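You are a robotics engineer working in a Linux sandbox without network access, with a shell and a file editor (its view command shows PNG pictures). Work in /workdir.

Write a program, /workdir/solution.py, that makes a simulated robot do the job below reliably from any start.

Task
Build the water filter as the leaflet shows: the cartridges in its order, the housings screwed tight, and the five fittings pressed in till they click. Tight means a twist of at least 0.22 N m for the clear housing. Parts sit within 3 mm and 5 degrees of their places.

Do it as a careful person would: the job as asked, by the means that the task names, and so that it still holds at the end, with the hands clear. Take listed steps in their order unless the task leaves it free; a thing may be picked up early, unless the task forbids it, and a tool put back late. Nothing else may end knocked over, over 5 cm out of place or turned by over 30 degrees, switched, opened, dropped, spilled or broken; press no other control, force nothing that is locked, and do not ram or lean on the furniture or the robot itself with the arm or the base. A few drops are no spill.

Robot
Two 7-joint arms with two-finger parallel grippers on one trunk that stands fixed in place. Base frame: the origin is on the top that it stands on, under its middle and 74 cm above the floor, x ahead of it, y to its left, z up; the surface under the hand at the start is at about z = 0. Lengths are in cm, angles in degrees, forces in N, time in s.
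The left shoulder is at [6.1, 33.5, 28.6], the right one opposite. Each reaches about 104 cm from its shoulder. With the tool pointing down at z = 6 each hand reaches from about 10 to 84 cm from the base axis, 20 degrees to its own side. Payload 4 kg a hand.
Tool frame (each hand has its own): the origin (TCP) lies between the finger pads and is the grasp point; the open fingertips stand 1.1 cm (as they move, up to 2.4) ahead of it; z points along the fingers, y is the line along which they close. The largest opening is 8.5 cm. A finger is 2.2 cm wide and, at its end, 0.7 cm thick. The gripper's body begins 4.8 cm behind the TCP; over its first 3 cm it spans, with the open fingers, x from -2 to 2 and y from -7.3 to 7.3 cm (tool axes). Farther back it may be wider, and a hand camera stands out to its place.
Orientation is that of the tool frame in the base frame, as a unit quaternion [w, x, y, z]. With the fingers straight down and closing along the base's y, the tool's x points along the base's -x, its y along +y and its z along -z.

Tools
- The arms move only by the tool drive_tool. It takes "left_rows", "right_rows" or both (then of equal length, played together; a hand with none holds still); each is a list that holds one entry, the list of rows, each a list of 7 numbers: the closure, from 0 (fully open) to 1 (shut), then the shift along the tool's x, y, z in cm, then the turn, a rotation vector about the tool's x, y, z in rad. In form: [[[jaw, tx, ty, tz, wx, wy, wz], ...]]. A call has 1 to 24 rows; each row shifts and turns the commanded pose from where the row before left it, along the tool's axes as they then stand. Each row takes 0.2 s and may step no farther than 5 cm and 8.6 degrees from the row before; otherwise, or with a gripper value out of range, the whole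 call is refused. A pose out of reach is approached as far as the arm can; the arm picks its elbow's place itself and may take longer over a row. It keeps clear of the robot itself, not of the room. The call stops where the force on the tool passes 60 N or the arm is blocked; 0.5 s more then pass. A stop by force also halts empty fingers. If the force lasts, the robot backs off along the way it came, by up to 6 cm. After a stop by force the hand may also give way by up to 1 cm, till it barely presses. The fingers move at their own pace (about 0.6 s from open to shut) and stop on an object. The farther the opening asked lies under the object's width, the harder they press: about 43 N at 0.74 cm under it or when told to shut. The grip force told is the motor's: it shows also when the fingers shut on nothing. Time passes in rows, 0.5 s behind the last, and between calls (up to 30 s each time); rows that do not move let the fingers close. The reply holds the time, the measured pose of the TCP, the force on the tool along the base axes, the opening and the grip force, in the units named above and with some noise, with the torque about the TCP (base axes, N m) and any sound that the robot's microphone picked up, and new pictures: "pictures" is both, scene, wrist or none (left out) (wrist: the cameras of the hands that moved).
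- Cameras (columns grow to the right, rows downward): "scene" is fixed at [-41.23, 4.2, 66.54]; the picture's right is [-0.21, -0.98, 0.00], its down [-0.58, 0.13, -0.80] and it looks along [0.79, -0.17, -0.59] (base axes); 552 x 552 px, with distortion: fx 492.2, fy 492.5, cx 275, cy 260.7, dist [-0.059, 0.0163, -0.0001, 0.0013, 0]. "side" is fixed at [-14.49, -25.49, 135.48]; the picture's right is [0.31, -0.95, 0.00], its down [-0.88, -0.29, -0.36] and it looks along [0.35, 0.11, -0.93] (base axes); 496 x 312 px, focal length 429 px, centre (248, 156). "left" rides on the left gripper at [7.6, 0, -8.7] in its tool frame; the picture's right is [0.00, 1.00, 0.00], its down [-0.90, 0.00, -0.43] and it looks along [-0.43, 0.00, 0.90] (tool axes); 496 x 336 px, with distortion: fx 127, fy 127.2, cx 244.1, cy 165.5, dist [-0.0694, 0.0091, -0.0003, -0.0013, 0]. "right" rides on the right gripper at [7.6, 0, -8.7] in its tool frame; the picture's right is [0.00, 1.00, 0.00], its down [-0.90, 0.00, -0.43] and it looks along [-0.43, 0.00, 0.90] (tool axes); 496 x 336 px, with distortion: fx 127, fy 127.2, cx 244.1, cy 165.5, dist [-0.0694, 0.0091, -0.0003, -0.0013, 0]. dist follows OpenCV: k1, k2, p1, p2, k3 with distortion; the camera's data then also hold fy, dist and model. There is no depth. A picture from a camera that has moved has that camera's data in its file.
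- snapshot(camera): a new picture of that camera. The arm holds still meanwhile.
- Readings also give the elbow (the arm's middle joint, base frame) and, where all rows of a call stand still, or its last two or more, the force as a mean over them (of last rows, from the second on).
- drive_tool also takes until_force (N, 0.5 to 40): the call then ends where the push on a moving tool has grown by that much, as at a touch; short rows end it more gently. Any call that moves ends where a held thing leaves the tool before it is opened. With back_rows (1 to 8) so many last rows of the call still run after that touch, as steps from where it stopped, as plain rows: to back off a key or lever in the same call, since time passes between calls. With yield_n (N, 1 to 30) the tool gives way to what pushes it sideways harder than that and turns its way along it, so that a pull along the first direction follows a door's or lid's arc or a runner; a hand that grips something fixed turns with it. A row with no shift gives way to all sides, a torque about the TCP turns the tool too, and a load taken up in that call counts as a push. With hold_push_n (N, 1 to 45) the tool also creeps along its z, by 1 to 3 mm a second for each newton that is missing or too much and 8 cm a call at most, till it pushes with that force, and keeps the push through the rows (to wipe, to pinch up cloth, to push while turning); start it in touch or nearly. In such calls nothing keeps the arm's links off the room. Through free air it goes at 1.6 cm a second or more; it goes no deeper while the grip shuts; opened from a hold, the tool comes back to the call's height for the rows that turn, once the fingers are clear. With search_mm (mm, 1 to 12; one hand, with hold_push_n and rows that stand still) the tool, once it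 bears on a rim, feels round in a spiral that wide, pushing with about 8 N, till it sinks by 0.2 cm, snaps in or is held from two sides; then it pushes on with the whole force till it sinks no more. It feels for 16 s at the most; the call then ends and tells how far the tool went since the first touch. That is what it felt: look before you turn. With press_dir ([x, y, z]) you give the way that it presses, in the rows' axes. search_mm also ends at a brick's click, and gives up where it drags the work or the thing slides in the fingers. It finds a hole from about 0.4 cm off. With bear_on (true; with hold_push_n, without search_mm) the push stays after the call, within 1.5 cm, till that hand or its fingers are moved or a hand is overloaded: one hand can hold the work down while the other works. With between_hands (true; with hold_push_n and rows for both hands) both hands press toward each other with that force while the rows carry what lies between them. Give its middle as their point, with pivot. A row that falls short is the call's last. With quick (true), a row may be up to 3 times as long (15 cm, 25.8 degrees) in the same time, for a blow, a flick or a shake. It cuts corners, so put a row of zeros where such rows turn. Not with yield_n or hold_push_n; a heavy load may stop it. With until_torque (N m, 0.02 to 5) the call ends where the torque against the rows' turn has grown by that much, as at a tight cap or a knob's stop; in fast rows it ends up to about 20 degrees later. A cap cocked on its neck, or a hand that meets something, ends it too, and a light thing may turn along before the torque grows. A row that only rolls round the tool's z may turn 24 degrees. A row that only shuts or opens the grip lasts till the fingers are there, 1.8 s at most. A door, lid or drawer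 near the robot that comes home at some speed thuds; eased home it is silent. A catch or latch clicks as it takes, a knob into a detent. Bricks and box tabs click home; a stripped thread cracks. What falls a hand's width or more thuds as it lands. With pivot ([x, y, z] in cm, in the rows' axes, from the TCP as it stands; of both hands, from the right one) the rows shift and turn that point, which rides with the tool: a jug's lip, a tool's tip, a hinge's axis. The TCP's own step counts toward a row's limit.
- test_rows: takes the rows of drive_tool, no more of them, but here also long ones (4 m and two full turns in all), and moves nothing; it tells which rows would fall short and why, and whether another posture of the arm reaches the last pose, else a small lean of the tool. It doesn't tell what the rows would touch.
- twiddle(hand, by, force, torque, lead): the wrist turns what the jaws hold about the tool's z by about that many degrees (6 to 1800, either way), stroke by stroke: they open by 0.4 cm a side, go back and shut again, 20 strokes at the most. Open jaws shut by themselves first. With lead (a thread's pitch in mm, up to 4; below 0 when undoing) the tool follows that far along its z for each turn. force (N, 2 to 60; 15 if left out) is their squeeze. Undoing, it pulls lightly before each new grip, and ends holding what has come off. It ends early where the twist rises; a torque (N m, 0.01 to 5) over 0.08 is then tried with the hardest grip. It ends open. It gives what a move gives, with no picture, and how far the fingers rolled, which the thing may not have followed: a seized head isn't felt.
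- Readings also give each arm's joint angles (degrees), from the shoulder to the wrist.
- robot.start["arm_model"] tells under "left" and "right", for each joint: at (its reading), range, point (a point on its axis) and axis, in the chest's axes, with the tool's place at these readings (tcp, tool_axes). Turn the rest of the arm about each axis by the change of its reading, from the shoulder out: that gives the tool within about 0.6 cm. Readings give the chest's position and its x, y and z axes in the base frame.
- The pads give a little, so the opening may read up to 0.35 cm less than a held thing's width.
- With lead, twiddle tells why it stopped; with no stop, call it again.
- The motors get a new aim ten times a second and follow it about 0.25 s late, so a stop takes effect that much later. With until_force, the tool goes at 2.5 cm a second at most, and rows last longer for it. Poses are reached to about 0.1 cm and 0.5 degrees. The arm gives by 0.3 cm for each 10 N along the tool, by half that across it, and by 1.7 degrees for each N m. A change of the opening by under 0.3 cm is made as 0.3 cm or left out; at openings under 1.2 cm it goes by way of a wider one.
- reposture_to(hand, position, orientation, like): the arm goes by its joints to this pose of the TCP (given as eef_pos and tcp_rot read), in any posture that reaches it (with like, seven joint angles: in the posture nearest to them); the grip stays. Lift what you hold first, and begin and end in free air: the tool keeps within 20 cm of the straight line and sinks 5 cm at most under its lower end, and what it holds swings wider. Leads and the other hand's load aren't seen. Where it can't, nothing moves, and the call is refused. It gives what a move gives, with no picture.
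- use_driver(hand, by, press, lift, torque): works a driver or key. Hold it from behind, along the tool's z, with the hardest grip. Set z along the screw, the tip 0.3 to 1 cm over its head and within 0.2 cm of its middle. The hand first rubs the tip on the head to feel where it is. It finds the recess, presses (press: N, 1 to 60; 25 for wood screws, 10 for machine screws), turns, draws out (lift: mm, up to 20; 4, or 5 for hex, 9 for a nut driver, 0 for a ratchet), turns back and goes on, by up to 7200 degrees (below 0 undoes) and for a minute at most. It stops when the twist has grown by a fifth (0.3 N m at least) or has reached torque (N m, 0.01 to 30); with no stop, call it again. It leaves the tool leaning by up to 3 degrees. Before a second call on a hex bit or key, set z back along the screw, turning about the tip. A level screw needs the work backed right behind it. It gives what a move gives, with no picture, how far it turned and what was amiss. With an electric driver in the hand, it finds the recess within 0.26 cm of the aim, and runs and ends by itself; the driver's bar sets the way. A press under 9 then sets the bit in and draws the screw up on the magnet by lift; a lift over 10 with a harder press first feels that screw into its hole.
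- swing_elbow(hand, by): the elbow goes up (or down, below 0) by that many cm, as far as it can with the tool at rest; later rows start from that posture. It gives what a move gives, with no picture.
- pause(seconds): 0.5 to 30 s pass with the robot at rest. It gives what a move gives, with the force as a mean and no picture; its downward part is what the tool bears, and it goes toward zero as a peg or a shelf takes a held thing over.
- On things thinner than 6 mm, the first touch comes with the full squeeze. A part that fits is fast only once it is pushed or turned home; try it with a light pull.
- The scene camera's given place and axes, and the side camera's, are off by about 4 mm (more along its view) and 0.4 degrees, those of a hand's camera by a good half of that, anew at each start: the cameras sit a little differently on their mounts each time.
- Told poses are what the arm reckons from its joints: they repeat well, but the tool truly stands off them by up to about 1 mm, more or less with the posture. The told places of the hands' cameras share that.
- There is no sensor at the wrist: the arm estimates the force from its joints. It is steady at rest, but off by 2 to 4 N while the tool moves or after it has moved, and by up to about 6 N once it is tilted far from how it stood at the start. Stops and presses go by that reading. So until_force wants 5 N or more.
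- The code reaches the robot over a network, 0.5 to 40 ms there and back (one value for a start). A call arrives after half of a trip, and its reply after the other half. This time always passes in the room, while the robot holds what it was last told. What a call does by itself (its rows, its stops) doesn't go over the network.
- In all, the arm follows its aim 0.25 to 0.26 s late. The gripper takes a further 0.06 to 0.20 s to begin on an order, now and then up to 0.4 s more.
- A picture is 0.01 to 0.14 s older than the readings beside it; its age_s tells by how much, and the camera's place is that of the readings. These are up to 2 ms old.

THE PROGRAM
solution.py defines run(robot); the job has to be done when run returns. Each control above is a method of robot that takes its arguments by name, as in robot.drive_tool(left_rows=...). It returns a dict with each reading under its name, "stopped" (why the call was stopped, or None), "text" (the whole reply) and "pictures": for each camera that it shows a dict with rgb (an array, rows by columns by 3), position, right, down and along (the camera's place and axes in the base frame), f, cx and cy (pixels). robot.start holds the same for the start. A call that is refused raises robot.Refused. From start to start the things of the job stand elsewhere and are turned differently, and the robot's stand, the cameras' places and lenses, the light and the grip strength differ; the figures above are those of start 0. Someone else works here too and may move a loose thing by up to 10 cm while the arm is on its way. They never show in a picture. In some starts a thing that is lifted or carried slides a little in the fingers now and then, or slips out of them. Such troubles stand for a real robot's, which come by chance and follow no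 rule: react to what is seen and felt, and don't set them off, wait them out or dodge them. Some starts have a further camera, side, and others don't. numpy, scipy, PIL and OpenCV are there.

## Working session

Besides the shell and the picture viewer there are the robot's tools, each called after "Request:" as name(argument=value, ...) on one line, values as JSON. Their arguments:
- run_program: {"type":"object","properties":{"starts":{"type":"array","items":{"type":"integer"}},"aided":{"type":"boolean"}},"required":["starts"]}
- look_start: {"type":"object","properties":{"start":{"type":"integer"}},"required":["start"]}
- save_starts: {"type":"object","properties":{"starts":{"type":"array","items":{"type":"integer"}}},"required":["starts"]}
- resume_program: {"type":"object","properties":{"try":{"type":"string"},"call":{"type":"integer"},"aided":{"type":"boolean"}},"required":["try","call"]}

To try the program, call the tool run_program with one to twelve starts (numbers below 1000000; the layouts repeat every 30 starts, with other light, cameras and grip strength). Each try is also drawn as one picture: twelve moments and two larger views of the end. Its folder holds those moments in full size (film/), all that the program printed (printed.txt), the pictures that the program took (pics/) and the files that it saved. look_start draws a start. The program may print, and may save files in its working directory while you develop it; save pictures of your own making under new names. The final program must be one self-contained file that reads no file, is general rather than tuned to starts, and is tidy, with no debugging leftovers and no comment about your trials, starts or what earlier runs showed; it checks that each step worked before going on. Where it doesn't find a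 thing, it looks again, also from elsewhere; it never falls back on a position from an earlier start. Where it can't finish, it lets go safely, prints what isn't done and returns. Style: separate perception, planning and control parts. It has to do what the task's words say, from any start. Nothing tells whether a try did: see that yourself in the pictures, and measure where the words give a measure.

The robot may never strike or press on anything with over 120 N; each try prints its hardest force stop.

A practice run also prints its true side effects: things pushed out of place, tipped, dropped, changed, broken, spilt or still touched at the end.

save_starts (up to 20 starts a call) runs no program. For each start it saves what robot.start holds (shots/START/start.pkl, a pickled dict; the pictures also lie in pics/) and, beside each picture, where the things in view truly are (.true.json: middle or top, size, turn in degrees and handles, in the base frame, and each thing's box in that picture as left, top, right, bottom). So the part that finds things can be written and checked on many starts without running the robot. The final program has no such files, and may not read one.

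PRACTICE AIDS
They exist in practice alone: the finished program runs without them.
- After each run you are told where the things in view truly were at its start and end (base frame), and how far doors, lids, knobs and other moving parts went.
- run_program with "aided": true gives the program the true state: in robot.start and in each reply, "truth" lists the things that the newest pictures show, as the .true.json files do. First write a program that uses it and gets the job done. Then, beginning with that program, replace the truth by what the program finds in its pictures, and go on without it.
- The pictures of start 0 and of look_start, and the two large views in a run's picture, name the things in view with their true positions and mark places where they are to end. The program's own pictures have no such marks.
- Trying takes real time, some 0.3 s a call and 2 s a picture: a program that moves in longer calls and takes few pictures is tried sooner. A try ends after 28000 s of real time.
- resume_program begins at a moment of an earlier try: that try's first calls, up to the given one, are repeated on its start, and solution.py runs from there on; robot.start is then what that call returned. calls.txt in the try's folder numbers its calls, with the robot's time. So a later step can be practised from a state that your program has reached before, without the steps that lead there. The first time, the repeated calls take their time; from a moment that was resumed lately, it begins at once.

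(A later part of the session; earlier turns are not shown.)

```bash
cd /workdir/dev; cat src/i_scout.py src/f_world.py src/k_run.py
```

```text
class Scout:
    """Finds and measures things, taking the cameras to where they are needed."""

    SURVEY_SPOTS = ((44, 20), (44, -15), (15, -20), (12, 20), (-14, -20), (-16, 20), (-43, -15), (-43, 20))

    def __init__(self, rig, pilot, world):
        self.rig, self.pilot, self.world = rig, pilot, world

    def glance(self, target, distance, hands=HANDS, **wishes):
        """One view in a list, or none if no camera gets there."""
        try:
            return [self.pilot.look(target, distance, hands, **wishes)]
        except NoWay:
            return []

    def pair(self, target, distance, hands=HANDS):
        """Views of a point from two sides."""
        views = [self.pilot.look(target, distance, hands)]
        return views + self.glance(target, distance, hands, earlier=[views[0].eye])

    def calibrate_cameras(self):
        """Shows the manifold to each hand's camera from four sides, which tells how that sits on its mount."""
        rig, world, views = self.rig, self.world, []
        spots = box_points(BENCH_LOW, BENCH_HIGH - [0, 20], 2.5)
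        rig.bench = apply(world.room, np.c_[spots, np.zeros(len(spots))])
        line = apply(world.manifold, np.linspace((-13, -1, 3.5), (13, -1, 3.5), 14))
        for hand in HANDS:
            target = line[np.abs(norm((line - rig.arms[hand].shoulder)[:, :2]) - 44).argmin()]
            yaws = yaw_and_tilt(rig.tool(hand))[0] + np.copysign(np.arange(4) * np.pi / 2, rig.joints(hand)[6])
            for yaw in yaws:
                views += self.glance(target, 22, (hand,), yaw=yaw)
        self.track_manifold(views[-2:])
        at = fit(MANIFOLD, world.manifold, views, [1, 1, 0, 0, 0, 0.05], reaches=(6, 4))[0]
        world.manifold = calibrate(MANIFOLD, at, views, rig.mounts)
        return views

    def survey(self, views=()):
        """Looks over the whole bench for the leaflet, the racks and the parts that aren't known."""
        world, views = self.world, list(views)
        for spot in self.SURVEY_SPOTS:
            views += self.glance(apply(world.room, (*spot, 0.0)), 28)
        if not world.surveyed:
            world.leaflet = find_leaflet(views, world.leaflet)
        self.take_stock(views, world.surveyed)
        world.surveyed = True

    def look_around(self, centre, radius=14.0):
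        """Takes stock again where something has been moved or has fallen."""
        target = centre * [1, 1, 0] + 2 * EZ
        views = self.glance(target, 24)
        views += self.glance(target, 24, earlier=[view.eye for view in views])
        if views:
            self.take_stock(views, True, centre, radius)

    def look_for(self, thing):
        """Looks for a part round its last place, and then all over the bench."""
        self.world.things.remove(thing)
        missing = self.world.missing(thing.kind)
        self.look_around(thing.centre)
        if self.world.missing(thing.kind) >= missing:
            self.survey()

    def take_stock(self, views, anywhere, centre=None, radius=None):
        """Brings the world up to date from the views. While parts are missing it adds views of doubtful spots."""
        world, visited = self.world, []
        if world.surveyed:
            self.track_manifold(views)
        plan = world.plan_of(views, centre, radius)
        for name, at in find_racks(plan, world.open_bench(plan)).items():
            if centre is None or norm(at[:2, 3] - centre[:2]) < radius:
                world.racks[name] = at
        for thing in world.loose():
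            near = best_views(views, thing.centre, 3)
            if near and near[0].scale(thing.centre) > 3.5 and settle(thing.kind, thing.at, near)[1] < 0.6 * SURE:
                world.things.remove(thing)
        for _ in range(8 if centre is None else 2):
            doubtful = world.take_stock(plan)
            doubtful = world.take_stock(plan, True) if anywhere else doubtful
            if not any(map(world.missing, KIT)):
                break
            coverage = cv2.blur(plan.coverage(), (7, 7))
            poor = plan.peaks(np.where(world.in_reach(plan, self.rig.arms), 1 / (1 + coverage), 0), 9, 12, 0)
            targets = [thing.centre for thing in doubtful[:3]] + [plan.points[cell].astype(float) for cell in poor]
            for target in targets:
                if all(norm(target - earlier) > 4 for earlier in visited):
                    visited.append(target)
                    views = views + self.glance(target, 20)
                    break
            plan = world.plan_of(views, centre, radius)
        for thing in doubtful if anywhere else ():
            near = best_views(views, thing.centre, 3)
            if near and world.missing(thing.kind):
                thing.at, score = tumble(thing.kind, thing.at, near, 1.5)
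                LOG(f"    tumble {thing.kind} {score:.2f} at {thing.centre} lean {np.degrees(lean(thing.at)):.0f}")  #DBG
                if score > 1.5 * SURE and world.has_room_for(thing):
                    world.things.append(thing)

    def read_leaflet(self):
        """The order of the cartridges from the gauge's end."""
        target, readings, eyes = apply(self.world.leaflet @ LEAFLET_LEAN, CARTRIDGE_DRAWINGS[1]), [], []
        for distance in (18, 18, 24, 14):
            for view in self.glance(target, distance, earlier=eyes[-1:]):
                eyes.append(view.eye)
                readings.append(read_cartridges(view, self.world.leaflet))
                if readings[-1][1] > 0.25:
                    return readings[-1][0]
        order, clearness = max(readings, key=lambda reading: reading[1], default=(None, 0))
        if clearness < 0.1:
            raise Trouble("the leaflet can't be read")
        return order

    def track_manifold(self, views):
        """Follows the manifold, which stands loose. Tells how far it has gone."""
        world, shape = self.world, self.world.assembly()
        at, support = fit(shape, world.manifold, views, [0.5, 0.5, 0, 0, 0, 0.02], reaches=(5, 3, 1.5))
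        LOG(f"    manifold support {support:.2f} moved {apply(inverse(world.manifold), at[:3, 3])[:2]} {np.degrees(heading((inverse(world.manifold) @ at)[:3, 0])):.2f}")  #DBG
        if support < 0.18:
            guess = find_manifold(views + [self.rig.view("scene")])[0]
            found, better = fit(shape, guess, views, [1, 1, 0, 0, 0, 0.05], reaches=(7, 4, 3, 1.5))
            at = found if better > 1.5 * support + 0.05 else at if support > 0.1 else world.manifold
        gone = norm(apply(at, shape.a) - apply(world.manifold, shape.a)).max()
        world.move_manifold(at)
        return gone

    def mouth(self, seat, views):
        """The point, at the bench's level, over which a part has to be lowered to meet its seat."""
        world, shape = self.world, FITS[seat.kind].mouth
        at = world.pose_of(seat, 0.0)
        if shape is TUBE_END:
            tubes = [thing for thing in world.things if thing.built and thing.kind == "tube"]
            tube = min(tubes, key=lambda thing: norm(thing.centre - at[:3, 3]))
            at[:2, 3] = apply(tube.at, (0, 0, TUBE_TOP - PLATE_TOP))[:2]
        if shape is not None:
            found, support = fit(shape, at, views, [0.4, 0.4, 0, 0, 0, 0], reaches=(4, 2.5, 1.5))
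            LOG(f"    mouth support {support:.2f} off axis {apply(inverse(world.pose_of(seat, 0.0)), found[:3, 3])[:2]} singles", *[(lambda f: f"{(f[0] - found)[:2, 3]}{f[1]:.2f}")(fit(shape, found, [v], [0.4, 0.4, 0, 0, 0, 0], reaches=(2, 1.5))) for v in views])  #DBG
            if support < 0.12:
                raise Trouble("its seat can't be made out")
            at = found
        return at[:3, 3]

    def locate(self, thing, views):
        """Measures a part that should be about where it was. If it isn't, it is looked for and the step ends."""
        world, kind = self.world, thing.kind
        plan = world.plan_of(views, thing.centre, 3.0)
        near = norm((plan.points - thing.centre)[..., :2]) < 3.0
        floors = [(z, cells & near, rests) for z, cells, rests in world.floors(plan, kind, [thing])]
        at, score = settle(kind, thing.at, views)
        score, at = max([(1.1 * score, at)] + search(kind, plan, floors, 2), key=lambda find: find[0])
        if len(views) > 1 and abs(np.sin(2 * lean(at))) > 0.1:
            at = fit(thing.shape, at, views, [0.3, 0.3, 0.2, 0.08, 0.08, 0.08], reaches=(3, 2, 1.5))[0]
        newest = settle(kind, at, views[-1:], (1.5,), 0.0)[1]
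        LOG(f"    locate {kind} score {score:.2f} newest {newest:.2f} lean {np.degrees(lean(at)):.0f} at {apply(at, thing.shape.middle)} moved {apply(at, thing.shape.middle) - thing.centre}")  #DBG
        if min(score, 1.3 * newest) < SURE:
            self.look_for(thing)
            raise Trouble("the part is no longer where it was")
        thing.at = facing(kind, at, views)

    def on_seat(self, seat, views):
        """The pose in which the part would sit on its seat, and how well the pictures agree."""
        kind, sway = seat.kind, 0.05 * (seat.kind in ("tube", "tap"))
        self.track_manifold(views)
        home, shape = self.world.pose_of(seat, FITS[kind].home), SEATED.get(kind, seat.thing.shape)
        slack = [0.02 if sway else 0.3] * 2 + [0, sway, sway, 0.2 * (kind == "tap")]
        at, support = fit(shape, home @ spun(self.world.spin_of(seat.thing)), views, slack, pivot=home[:3, 3])
        score = support * np.sqrt(likeness(shape, at, views))
        LOG(f"    inspect {kind} score {score:.2f} off {(at - home)[:3, 3]} lean {np.degrees(lean(at)):.1f}")  #DBG
        return at, score * (norm((at - home)[:3, 3]) < 0.4)

    def sits(self, seat, views=None):
        """Whether the pictures, or else one new picture, clearly show the part on its seat."""
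        thing, home = seat.thing, self.world.pose_of(seat, FITS[seat.kind].home)
        at, score = self.on_seat(seat, views or [self.pilot.look(apply(home, thing.shape.middle), 17)])
        sure = score > (1.5 if seat.kind == "seal" else 1.0) * SURE
        thing.at = at if sure else thing.at
        return sure

    def confirm(self, seat, views):
        """Whether the part is on its seat, and whether it is seen at all. In doubt other poses are weighed too."""
        thing, home = seat.thing, self.world.pose_of(seat, FITS[seat.kind].home)
        target = apply(home, thing.shape.middle)
        views = views or [self.pilot.look(target, 17)]
        for _ in range(2):
            if self.sits(seat, views):
                return True, True
            views = views + self.glance(target, 15, earlier=[view.eye for view in views])
        at, score = self.on_seat(seat, views)
        other_pose, other_score = tumble(seat.kind, at, views)
        apart = cdist(apply(at, thing.shape.hull), apply(other_pose, thing.shape.hull)).min(1).max()
        LOG(f"    confirm {score:.2f} against {other_score:.2f} apart {apart:.2f} at {(inverse(home) @ other_pose)[:3, 3]} lean {np.degrees(lean(other_pose)):.0f}")  #DBG
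        seated = score > 0.1 and (apart < 0.65 or other_score < 1.3 * score + 0.05)
        thing.at = at if seated else other_pose
        return seated, seated or other_score > SURE
# ======================================================================================
# Planning: the things on the bench
# ======================================================================================

SURE = 0.22


@dataclass(eq=False)
class Thing:
    kind: str
    at: np.ndarray
    built: bool = False

    @property
    def shape(self):
        return SHAPES[self.kind]

    @property
    def centre(self):
        return apply(self.at, self.shape.middle)

    def solid(self, margin=0.0):
        return Drums(BULKS[self.kind], self.at, margin)


@dataclass(eq=False)
class Seat:
    """A place on the manifold, the kind of part that belongs there, and the part once it is in."""
    kind: str
    place: tuple
    name: str
    thing: Thing = None
    done: bool = False


class Chances:
    """Where an opening may lie round its measured place, given the spots at which it was missed."""

    def __init__(self, centre):
        spots = box_points((-0.45, -0.45), (0.45, 0.45), 0.03)
        self.spots = centre + np.c_[spots, np.zeros(len(spots))]
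        self.odds = np.exp(-norm(spots) / 0.09)
        self.near = np.exp(-(cdist(spots, spots) / 0.06) ** 2 / 2)

    def rule_out(self, point):
        self.odds *= 1 - 0.6 * np.exp(-(norm((self.spots - point)[:, :2]) / 0.04) ** 2 / 2)

    def likeliest(self):
        return self.spots[(self.near @ self.odds).argmax()]


def seats_in_order(cartridges):
    """The leaflet's steps, for its order of the cartridges."""
    layers = (["seal"] * 3, ["tube"] * 3, cartridges, ["collar"] * 3, ["housing"] * 3)
    names = {name: f"{name} cartridge" for name in CARTRIDGES}
    seats = [Seat(kind, SOCKETS[i], f"the {names.get(kind, kind)} of socket {i + 1}")
             for layer in layers for i, kind in enumerate(layer)]
    return seats + [Seat(kind, PORTS[kind], f"the {kind}") for kind in ("plug", "gauge", "connector", "tap", "knob")]


class World:
    """Where everything is, as far as the pictures have shown."""

    def __init__(self, manifold):
        self.manifold = self.room = manifold
        self.leaflet, self.racks, self.things, self.surveyed = manifold @ LEAFLET_USUAL, {}, [], False

    def loose(self, kind=None):
        return [thing for thing in self.things if not thing.built and kind in (None, thing.kind)]

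    def missing(self, kind):
        return KIT[kind] - sum(thing.kind == kind for thing in self.things)

    def pose_of(self, seat, height):
        return self.manifold @ pose((*seat.place, height))

    def spin_of(self, thing):
        """How a part is turned about the vertical, against the manifold."""
        return heading((inverse(self.manifold) @ thing.at)[:3, 0])

    def assembly(self):
        """The manifold with the parts built onto it, as one shape."""
        back = inverse(self.manifold)
        return Shape(sum((placed(thing.shape.drums, back @ thing.at) for thing in self.things
                          if thing.built and thing.kind != "seal"), MANIFOLD.drums))

    def move_manifold(self, at):
        for thing in self.things:
            if thing.built:
                thing.at = at @ inverse(self.manifold) @ thing.at
        self.manifold = at

    def walls(self):
        return [Block(self.room, (-200, WALL_BACK, -1), (200, 200, 200)),
                Block(self.room, (WALL_RIGHT, -200, -1), (200, 200, 200))]

    def solids(self, without=()):
        half = LEAFLET_WIDTH / 2
        solids = [*self.walls(),
                  Block(self.leaflet @ LEAFLET_LEAN, (-half, 0, 0), (half, 25, LEAFLET_HEIGHT),
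                        0.6 if self.surveyed else 4.5),
                  Balls(MAST_FOOT, 0.3), Balls(MAST_POLE, 1.0),
                  Block(self.manifold, PLATE_LOW, PLATE_HIGH), Drums(MANIFOLD, self.manifold)]
        for name, at in self.racks.items():
            size = RACKS[name] + (0.3, 0.3, 0)
            solids.append(Block(at, size * (-0.5, -0.5, 0), size * (0.5, 0.5, 1) - 0.2 * (name == "seal") * EZ))
            solids += [Drums(PEGS, at)] * (name == "tube")
        return solids + [thing.solid() for thing in self.things if thing not in without]

    def plan_of(self, views, centre=None, radius=None):
        """The pictures laid flat over the whole bench or round a point."""
        if centre is not None:
            return Plan(views, centre[:2] - radius - 8, centre[:2] + radius + 8, 0.3 if radius < 8 else 0.4)
        corners = apply(self.room, np.c_[np.stack(grid(*zip(BENCH_LOW, BENCH_HIGH)), -1), np.zeros(4)])
        return Plan(views, corners.min(0)[:2], corners.max(0)[:2], 0.5)

    def open_bench(self, plan):
        half = LEAFLET_WIDTH / 2
        return (plan.within(self.room, BENCH_LOW, BENCH_HIGH) & ~plan.within(self.manifold, PLATE_LOW, PLATE_HIGH)
                & ~plan.within(self.leaflet, (-half, 0), (half, 40)))

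    def in_reach(self, plan, arms):
        """The cells of the open bench on which a hand could take a part."""
        apart = np.min([norm((plan.points - arm.shoulder)[..., :2]) for arm in arms.values()], 0)
        return self.open_bench(plan) & (apart > 8) & (apart < 72) & (norm(plan.points) > 8) & (plan.points[..., 0] > 0)

    def floors(self, plan, kind, without=(), anywhere=False):
        """The heights at which a part may rest, with the free cells and the ways of resting for each."""
        points = plan.points.reshape(-1, 3)
        free = np.ones(len(points), bool)
        for thing in self.things:
            if thing not in without:
                level = np.c_[points[:, :2], np.full(len(points), thing.centre[2]), np.zeros(len(points))]
                free &= gaps([thing.solid()], level, 1.0, bench=False) > 0.5
                free &= norm(points[:, :2] - thing.centre[:2]) > (3.2 if thing.kind == "seal" else 0)
        free = free.reshape(plan.points.shape[:2])
        bench, floors = self.open_bench(plan) & free, []
        for name, at in self.racks.items():
            top = plan.within(at, -RACKS[name] / 2, RACKS[name] / 2)
            bench &= ~plan.within(at, -RACKS[name] / 2 + 1, RACKS[name] / 2 - 1)
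            if name == kind or anywhere:
                floors.append((float(RACKS[name][2]), top & free, RESTS[kind] if anywhere else [UPRIGHT]))
        if anywhere:
            plate = plan.within(self.manifold, PLATE_LOW, PLATE_HIGH) & free
            for port in PORTS.values():
                plate &= norm(plan.points - apply(self.manifold, (*port, 0))) > 1.5
            floors.append((PLATE_TOP, plate, RESTS[kind]))
        return floors + [(0.0, bench, [UPRIGHT] if kind in STANDING and not anywhere else RESTS[kind])]

    def has_room_for(self, thing):
        return all(norm(thing.centre - known.centre) > (2.6 if known.kind == thing.kind or not known.built else 1.0)
                   and known.solid().distance(thing.centre[None])[0] > 0 for known in self.things)

    def take_stock(self, plan, anywhere=False):
        """Adds the parts of the kit that the plan shows and that aren't known yet. Gives the doubtful finds."""
        doubtful = []
        for kind in KIT:
            missing = self.missing(kind)
            found = search(kind, plan, self.floors(plan, kind, (), anywhere), missing + 4) if missing else []
            for score, at in found:
                thing = Thing(kind, at)
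                if missing and self.has_room_for(thing):
                    missing -= 1
                    if score > SURE:
                        self.things.append(thing)
                    else:
                        doubtful.append(thing)
        return doubtful
def first_look(rig):
    """The manifold's pose, from the pictures of the start or else from new ones with the hands raised."""
    views = [rig.view(camera, picture) for camera, picture in rig.robot.start["pictures"].items()]
    for _ in range(3):
        at, score = find_manifold(views)
        LOG(f"manifold score {score:.2f}")  #DBG
        if score > 0.35:
            return at
        for hand in HANDS:
            rig.line(hand, turned(shifted(rig.tool(hand), 5 * EZ), about(EZ, -0.8), rig.tool(hand)[:3, 3]))
        views = [rig.view(camera) for camera in rig.robot.start["pictures"]]
    raise Trouble("the manifold can't be found")


def run(robot):
    rig, seats = Rig(robot), []
    try:
        world = World(first_look(rig))
        pilot = Pilot(rig, world)
        scout = Scout(rig, pilot, world)
        builder = Builder(rig, pilot, scout, world)
        scout.survey(scout.calibrate_cameras())
        seats = seats_in_order(scout.read_leaflet())
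        for seat in seats:
            builder.install(seat)
            if seat.thing is None and seat.kind not in PORTS:
                break
        builder.finish()
    except Trouble as trouble:
        print(f"Stopped: {trouble}.")
    undone = [seat.name for seat in seats if not seat.done] if seats else ["the whole filter"]
    print(f"Not done: {', '.join(undone)}." if undone else "The filter is built.")
```

```bash
cd /workdir/dev; cat src/fg_grips.py
```

```text
# ======================================================================================
# Planning: grips and moves
# ======================================================================================

MOST_TILT = 63 * DEG
LIFT, HOVER, SPREAD = 4.5, 2.0, 2.2


@dataclass
class Grips:
    """Tool poses in a part's frame and their costs, by grip and by azimuth round the part.

    For each grip also the width between the pads and the opening with which the fingers come and go.
    """
    tools: np.ndarray
    costs: np.ndarray
    widths: np.ndarray
    openings: np.ndarray

    def __getitem__(self, index):
        return Grips(*(values[index] for values in vars(self).values()))


@dataclass
class Stance:
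    """A pose of a part, the height that fingertips must stay above, and how far it rises to be clear.

    With some slack the fingers may brush what stands next to it.
    """
    at: np.ndarray
    floor: float
    rise: float = LIFT
    tilt: float = MOST_TILT
    faces: int = 0
    slack: float = 0.0


@dataclass
class Move:
    """Ways in which one hand can take a part, best first. Without a stop-over the part goes to its seat."""
    hand: str
    tools: np.ndarray
    costs: np.ndarray
    widths: np.ndarray
    openings: np.ndarray
    stopover: Stance = None


def all_round(tips, pitches, costs, widths, openings, count=24):
    """Grips from the places of the fingertips and the tool's pitch against the part's axis."""
    rotation = about(EY, pitches) @ DOWN
    tools = pose(tips - tip_reach(widths)[:, None] * rotation[..., 2], rotation)
    tools = spun(np.arange(count) * 2 * np.pi / count) @ tools[:, None]
    return Grips(tools, np.tile(costs[:, None], count), widths, openings)


def on_edge(point, pitches):
    """Places of the fingertips' middle that put their lowest edge on a point."""
    return point + (PAD_HALF_WIDTH * np.sign(pitches))[:, None] * (about(EY, pitches) @ DOWN)[..., 0]


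def fitting_round(kind, grips):
    """The grips, without those in which the hand would meet the part anywhere but with its pads."""
    part = [Drums(BULKS[kind], np.eye(4))]
    count = None if kind == "tap" else 1
    for width in np.unique(grips.widths):
        body = np.concatenate([finger_balls(width + 0.6)]
                              + [hand_balls(width + SPREAD) + [0, 0, -back, 0.15] for back in (0, 3)])
        alike = np.flatnonzero(grips.widths == width)
        for batch in np.array_split(alike, len(alike) // 40 + 1):
            room = gaps(part, moved(grips.tools[batch, :count], body), 0.1, False).min(-1)
            grips.costs[batch] += np.where(room > 0, 0, np.inf)
    return grips[np.isfinite(grips.costs).any(1)]


@lru_cache(None)
def grips_of(kind):
    """All grips across a part's axis in which a stretch of one of its drums lies well on the pads."""
    if kind == "seal":
        pitches = np.arange(-3, 4) * 12 * DEG
        tips = on_edge(np.array([0, 2.64, 0.04]), pitches) - np.outer(np.sign(pitches), 0.5 * DOWN[0])
        return all_round(tips, pitches, 8 * np.abs(pitches), np.full(7, 0.65), np.full(7, SPREAD))
    shape = BULKS[kind]
    top = shape.hull[:, 2].max()
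    pitches, heights, depths = grid(np.arange(-10, 11) * 15 * DEG, np.arange(0.1, top, max(0.12, top / 36)),
                                    (-0.3, -0.15, 0, 0.12, 0.25, 0.45, 0.7, 1.1, 1.8))
    rotation = about(EY, pitches) @ DOWN
    tips = heights[:, None] * EZ + depths[:, None] * rotation[..., 2]
    finger = apply(pose(tips, rotation), balls(np.linspace(-1.2, 1.2, 13), [0], np.arange(-4.1, 0.15, 0.2), 0)[:, :3])
    half = np.sqrt(np.maximum(shape.girth(finger[..., 2]) ** 2 - finger[..., 0] ** 2, 0)).max(1)
    axis = np.arange(0.025, top, 0.05)
    x, _, z = np.moveaxis(apply(inverse(pose(tips, rotation)), np.outer(axis, EZ)), -1, 0)
    bite = np.minimum(PAD_HALF_WIDTH - np.abs(x), np.minimum(-z, z + PAD_LENGTH))
    contact = (bite > 0.05) & (shape.girth(axis) > np.maximum(half[:, None] - 0.01, 0))
    hold, bite = np.clip(0.05 * contact.sum(1), 0.01, 2.4), (bite * contact).max(1)
    lever = np.abs(contact @ axis / np.maximum(contact.sum(1), 1) - top / 2) * np.abs(np.sin(pitches))
    costs = 2.5 / hold + 3 * np.maximum(0.8 - bite, 0) + 0.4 * lever + 0.2 * depths
    widths = 2 * (shape.girth(axis) * contact).max(1)
    good = (hold > 0.45) & (bite > 0.25) & ((kind != "housing") | (widths < 4) | (np.abs(pitches) > 25 * DEG))
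    grips = all_round(tips[good], pitches[good], costs[good], widths[good], widths[good] + SPREAD,
                      10 if kind == "knob" else 24)
    if kind == "knob":
        flat_or_corner = np.outer(grips.widths > 2.5, np.resize([1, -1], 10))
        grips.tools = grips.tools @ pose(0.15 * flat_or_corner[..., None] * EY)
    return fitting_round(kind, grips)


@lru_cache(None)
def presses_of(kind):
    """Tool poses that put the fingertips where a part is pressed: on its top, its ring or its shoulder."""
    height, opening = {"seal": (0.5, 5.15), "tap": (3.6, 1.3)}.get(kind, (SHAPES[kind].hull[:, 2].max(), 0.0))
    pitches = np.array([-55, -45, -35, 35, 45, 55] if kind == "tap" else [-36, -24, -12, 0, 12, 24, 36]) * DEG
    openings = np.full(len(pitches), opening)
    grips = all_round(on_edge(height * EZ, pitches), pitches, 4 * np.abs(pitches), openings, openings)
    if kind == "tap":
        raised = moved(shifted(grips.tools, 0.4 * EZ), hand_balls(opening))
        grips.costs[gaps([Drums(SHAPES[kind], np.eye(4))], raised, 0.5, False).min(-1) < 0.2] = np.inf
    return grips


def way_out(tools, widths):
    """The tool drawn back along its fingers till they are clear of the part."""
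    return tools @ pose(np.multiply.outer(-4.0 - widths / 2, EZ))


def rough_costs(grips, stance):
    """What each grip costs on a part in this stance, as far as its tilt and its fingertips' height tell."""
    tools = stance.at @ grips.tools
    x, y, z, height = np.moveaxis(tools[..., 2, :], -1, 0)
    tilt = np.arccos(np.clip(-z, -1, 1))
    spare = (height + z * tip_reach(grips.widths)[:, None] - PAD_HALF_WIDTH * np.abs(x)
             - (grips.openings[:, None] / 2 + 0.7) * np.abs(y) - stance.floor)
    costs = grips.costs / 2 + 2.5 * tilt ** 2 + 10 * np.abs(y) + 4 * np.maximum(0.25 - spare, 0)
    return np.where((tilt < stance.tilt) & (spare > 0), costs, np.inf)


def stance_costs(arm, solids, grips, stance):
    """What each grip costs an arm on a part in this stance; infinite where the hand can't come, stand and go."""
    costs = rough_costs(grips, stance)
    tools = stance.at @ grips.tools
    stops = np.stack([tools, shifted(tools, stance.rise * EZ), way_out(tools, grips.widths[:, None])], 2)
    own = solids + [Balls(arm.column, 0.5)]
    fingers = len(finger_balls(0))
    for opening in np.unique(grips.openings):
        live = np.isfinite(costs) & (grips.openings == opening)[:, None]
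        body = moved(stops[live], hand_balls(opening))
        near = gaps(own, body[..., :fingers, :], 1.0, False).min((1, 2), initial=1)
        far = gaps(own, body[..., fingers:, :], 2.0).min((1, 2), initial=2)
        costs[live] += np.where((near > 0.05 - stance.slack) & (far > 0.5 - stance.slack / 4),
                                2 * (1 - near) + 1.5 * (2 - far) + 20 * np.maximum(-near, 0), np.inf)
    live = np.isfinite(costs)
    costs[live] += reach_cost(arm, solids, stops[live]).max(1, initial=0)
    return costs


def facing_cost(faces, angle):
    miss = np.abs(wrap(faces * angle)) / max(faces, 1)
    return 5 * (miss > 2 * DEG) + 3 * miss


def shortlist(grips, source, target):
    """For each pitch, width and azimuth the best grip and one elsewhere on the part, each also with less spread."""
    rough = rough_costs(grips, source) + rough_costs(grips, target).min(1, keepdims=True)
    family = np.unique(np.c_[grips.tools[:, 0, :3, 2], grips.widths].round(2), axis=0, return_inverse=True)[1].ravel()
    places, chosen = grips.tools[:, 0, :3, 3], set()
    for kin in (np.flatnonzero(family == f) for f in range(family.max() + 1)):
        costs = rough[kin]
        for _ in range(2):
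            best = costs.argmin(0)
            chosen |= set(kin[best[np.isfinite(costs.min(0))]])
            costs = np.where(cdist(places[kin], places[kin[best]]) > 0.8, costs, np.inf)
    grips = grips[np.tile(np.array(sorted(chosen), int), 2)]
    grips.openings[len(chosen):] -= 1.3
    grips.costs[len(chosen):] += 2.5
    return grips


def best_move(arms, solids, grips, source, target):
    """The cheapest way to take a part from one stance to another in one grip, or None."""
    grips, best = shortlist(grips, source, target), None
    count = grips.costs.shape[1]
    turns = facing_cost(target.faces, np.subtract.outer(np.arange(count), np.arange(count)) * 2 * np.pi / count)
    for hand, arm in arms.items():
        near = solids + [Balls(a.column, 0.5) for a in arms.values() if a is not arm]
        costs = stance_costs(arm, near, grips, source)
        live = np.isfinite(costs).any(1)
        costs[live] += (stance_costs(arm, near, grips[live], target)[:, None] + turns).min(2, initial=np.inf)
        g, a = np.unravel_index(np.argsort(costs, None)[:min(20, np.isfinite(costs).sum())], costs.shape)
        if len(g) and (best is None or costs[g[0], a[0]] < best.costs[0]):
            best = Move(hand, grips.tools[g, a], costs[g, a], grips.widths[g], grips.openings[g])
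    return best


def free_spots(world, solids, arms, near, size, count):
    """Places on the bench with room round them that these arms reach with ease."""
    cells = box_points(BENCH_LOW + 7, BENCH_HIGH - 7, 2.5)
    points = apply(world.room, np.c_[cells, np.zeros(len(cells))])
    room = np.min([gaps(solids, np.c_[points + z * EZ, np.zeros(len(points))], 16, False) for z in (1, 8)], 0)
    room = np.minimum(room, gaps(world.walls(), np.c_[points, np.full(len(points), 9)], 16, False)) - size / 2
    costs = 0.7 * np.maximum(9 - room, 0) + 0.02 * norm(points - near) + np.where(room > 2.5, 0, np.inf)
    for arm in arms:
        costs += 0.4 * np.maximum(np.abs(norm((points - arm.shoulder)[:, :2]) - 46) - 8, 0) + 2 * arm.backward(points)
    spots = []
    while len(spots) < count and np.isfinite(costs.min()):
        spots.append(points[costs.argmin()])
        costs[norm(points - spots[-1]) < 9] = np.inf
    return spots


def rests_on_the_way(kind):
    """The ways in which a part can be set down safely, the more upright one first."""
    return [UPRIGHT, LYING] if kind in (*STANDING, "housing") else [RESTS["tap"][0] if kind == "tap" else LYING]


def stopovers(world, solids, arms, thing, rest, count=3):
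    """Stances on the bench for these arms. A lying part has its top toward one side of the first arm."""
    size = np.ptp(thing.shape.hull, axis=0)
    drop = 0.3 * (size[2] < 5 and thing.kind not in STANDING)
    for spot in free_spots(world, solids, arms, thing.centre, size[0] if rest == UPRIGHT else size[2], count):
        for yaw in [0] if rest == UPRIGHT else heading(arms[0].shoulder - spot) + np.array([50, -50, 110, -110]) * DEG:
            yield Stance(pose(spot + drop * EZ, about(EZ, yaw)) @ rest_pose(thing.kind, rest), floor_for(thing.kind, 0))


def floor_for(kind, level):
    return level if kind == "seal" else level + 0.1


def stance_of(world, thing):
    """How a part stands now, with the rims and ports that it may be standing among."""
    low = apply(thing.at, thing.shape.hull)[:, 2].min()
    over_plate = Block(world.manifold, PLATE_LOW, PLATE_HIGH + 20 * EZ).distance(thing.centre) < 0
    if over_plate and lean(thing.at) < 20 * DEG:
        fitting = FITS[thing.kind]
        floor = max(floor_for(thing.kind, low), fitting.fingers)
        return Stance(thing.at, floor, max(LIFT, fitting.entry + HOVER - low))
    return Stance(thing.at, floor_for(thing.kind, low))


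def seat_stance(world, seat):
    fitting = FITS[seat.kind]
    return Stance(world.pose_of(seat, fitting.release), fitting.fingers, fitting.entry + HOVER - fitting.release,
                  DEG if seat.kind == "housing" else MOST_TILT, FACES.get(seat.kind, 0))


def plan_move(arms, world, thing, seat, direct_only=False):
    """A move to the seat, or else to a stop-over. Fingers may brush other things only where nothing else works."""
    solids, grips, target = world.solids(without=[thing]), grips_of(thing.kind), seat_stance(world, seat)
    for slack in (0.0,) if direct_only else (0.0, 0.6, 1.2):
        source = replace(stance_of(world, thing), slack=slack)
        move = best_move(arms, solids, grips, source, target)
        if move or direct_only:
            return move
        move = move_to_stopover(arms, world, thing, source, target)
        if move:
            return move
    return None


def move_to_stopover(arms, world, thing, source, target):
    """The best move to a stance from which the seat can be reached, if need be by way of an upright stance."""
    solids, grips = world.solids(without=[thing]), grips_of(thing.kind)
    around = solids + [Balls(arm.column) for arm in arms.values()]
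    takers, bringers = ([arms[move.hand]] if move else []
                        for move in (best_move(arms, solids, grips, stance, stance) for stance in (source, target)))
    teams = [takers] if takers == bringers else [bringers + takers, takers]
    goals, offers = [(0.0, target)], []
    for rest in rests_on_the_way(thing.kind) if takers else []:
        onward = []
        for stance in (s for team in teams for s in stopovers(world, around, team, thing, rest)):
            first = best_move(arms, solids, grips, source, stance)
            if first or rest == UPRIGHT:
                seconds = ((cost, best_move(arms, solids, grips, stance, goal)) for cost, goal in goals)
                onward.append((next((cost + move.costs[0] for cost, move in seconds if move), 99), stance))
            if first and norm(stance.at - source.at).max() > 1:
                offers.append((first.costs[0] + onward[-1][0], replace(first, stopover=stance)))
            if sum(cost < 99 for cost, _ in offers) > (1 if rest == UPRIGHT else 3):
                break
        if any(cost < 99 for cost, _ in offers):
            break
        goals += sorted(onward, key=lambda goal: goal[0])[:1]
    return min(offers, key=lambda offer: offer[0])[1] if offers else None
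```

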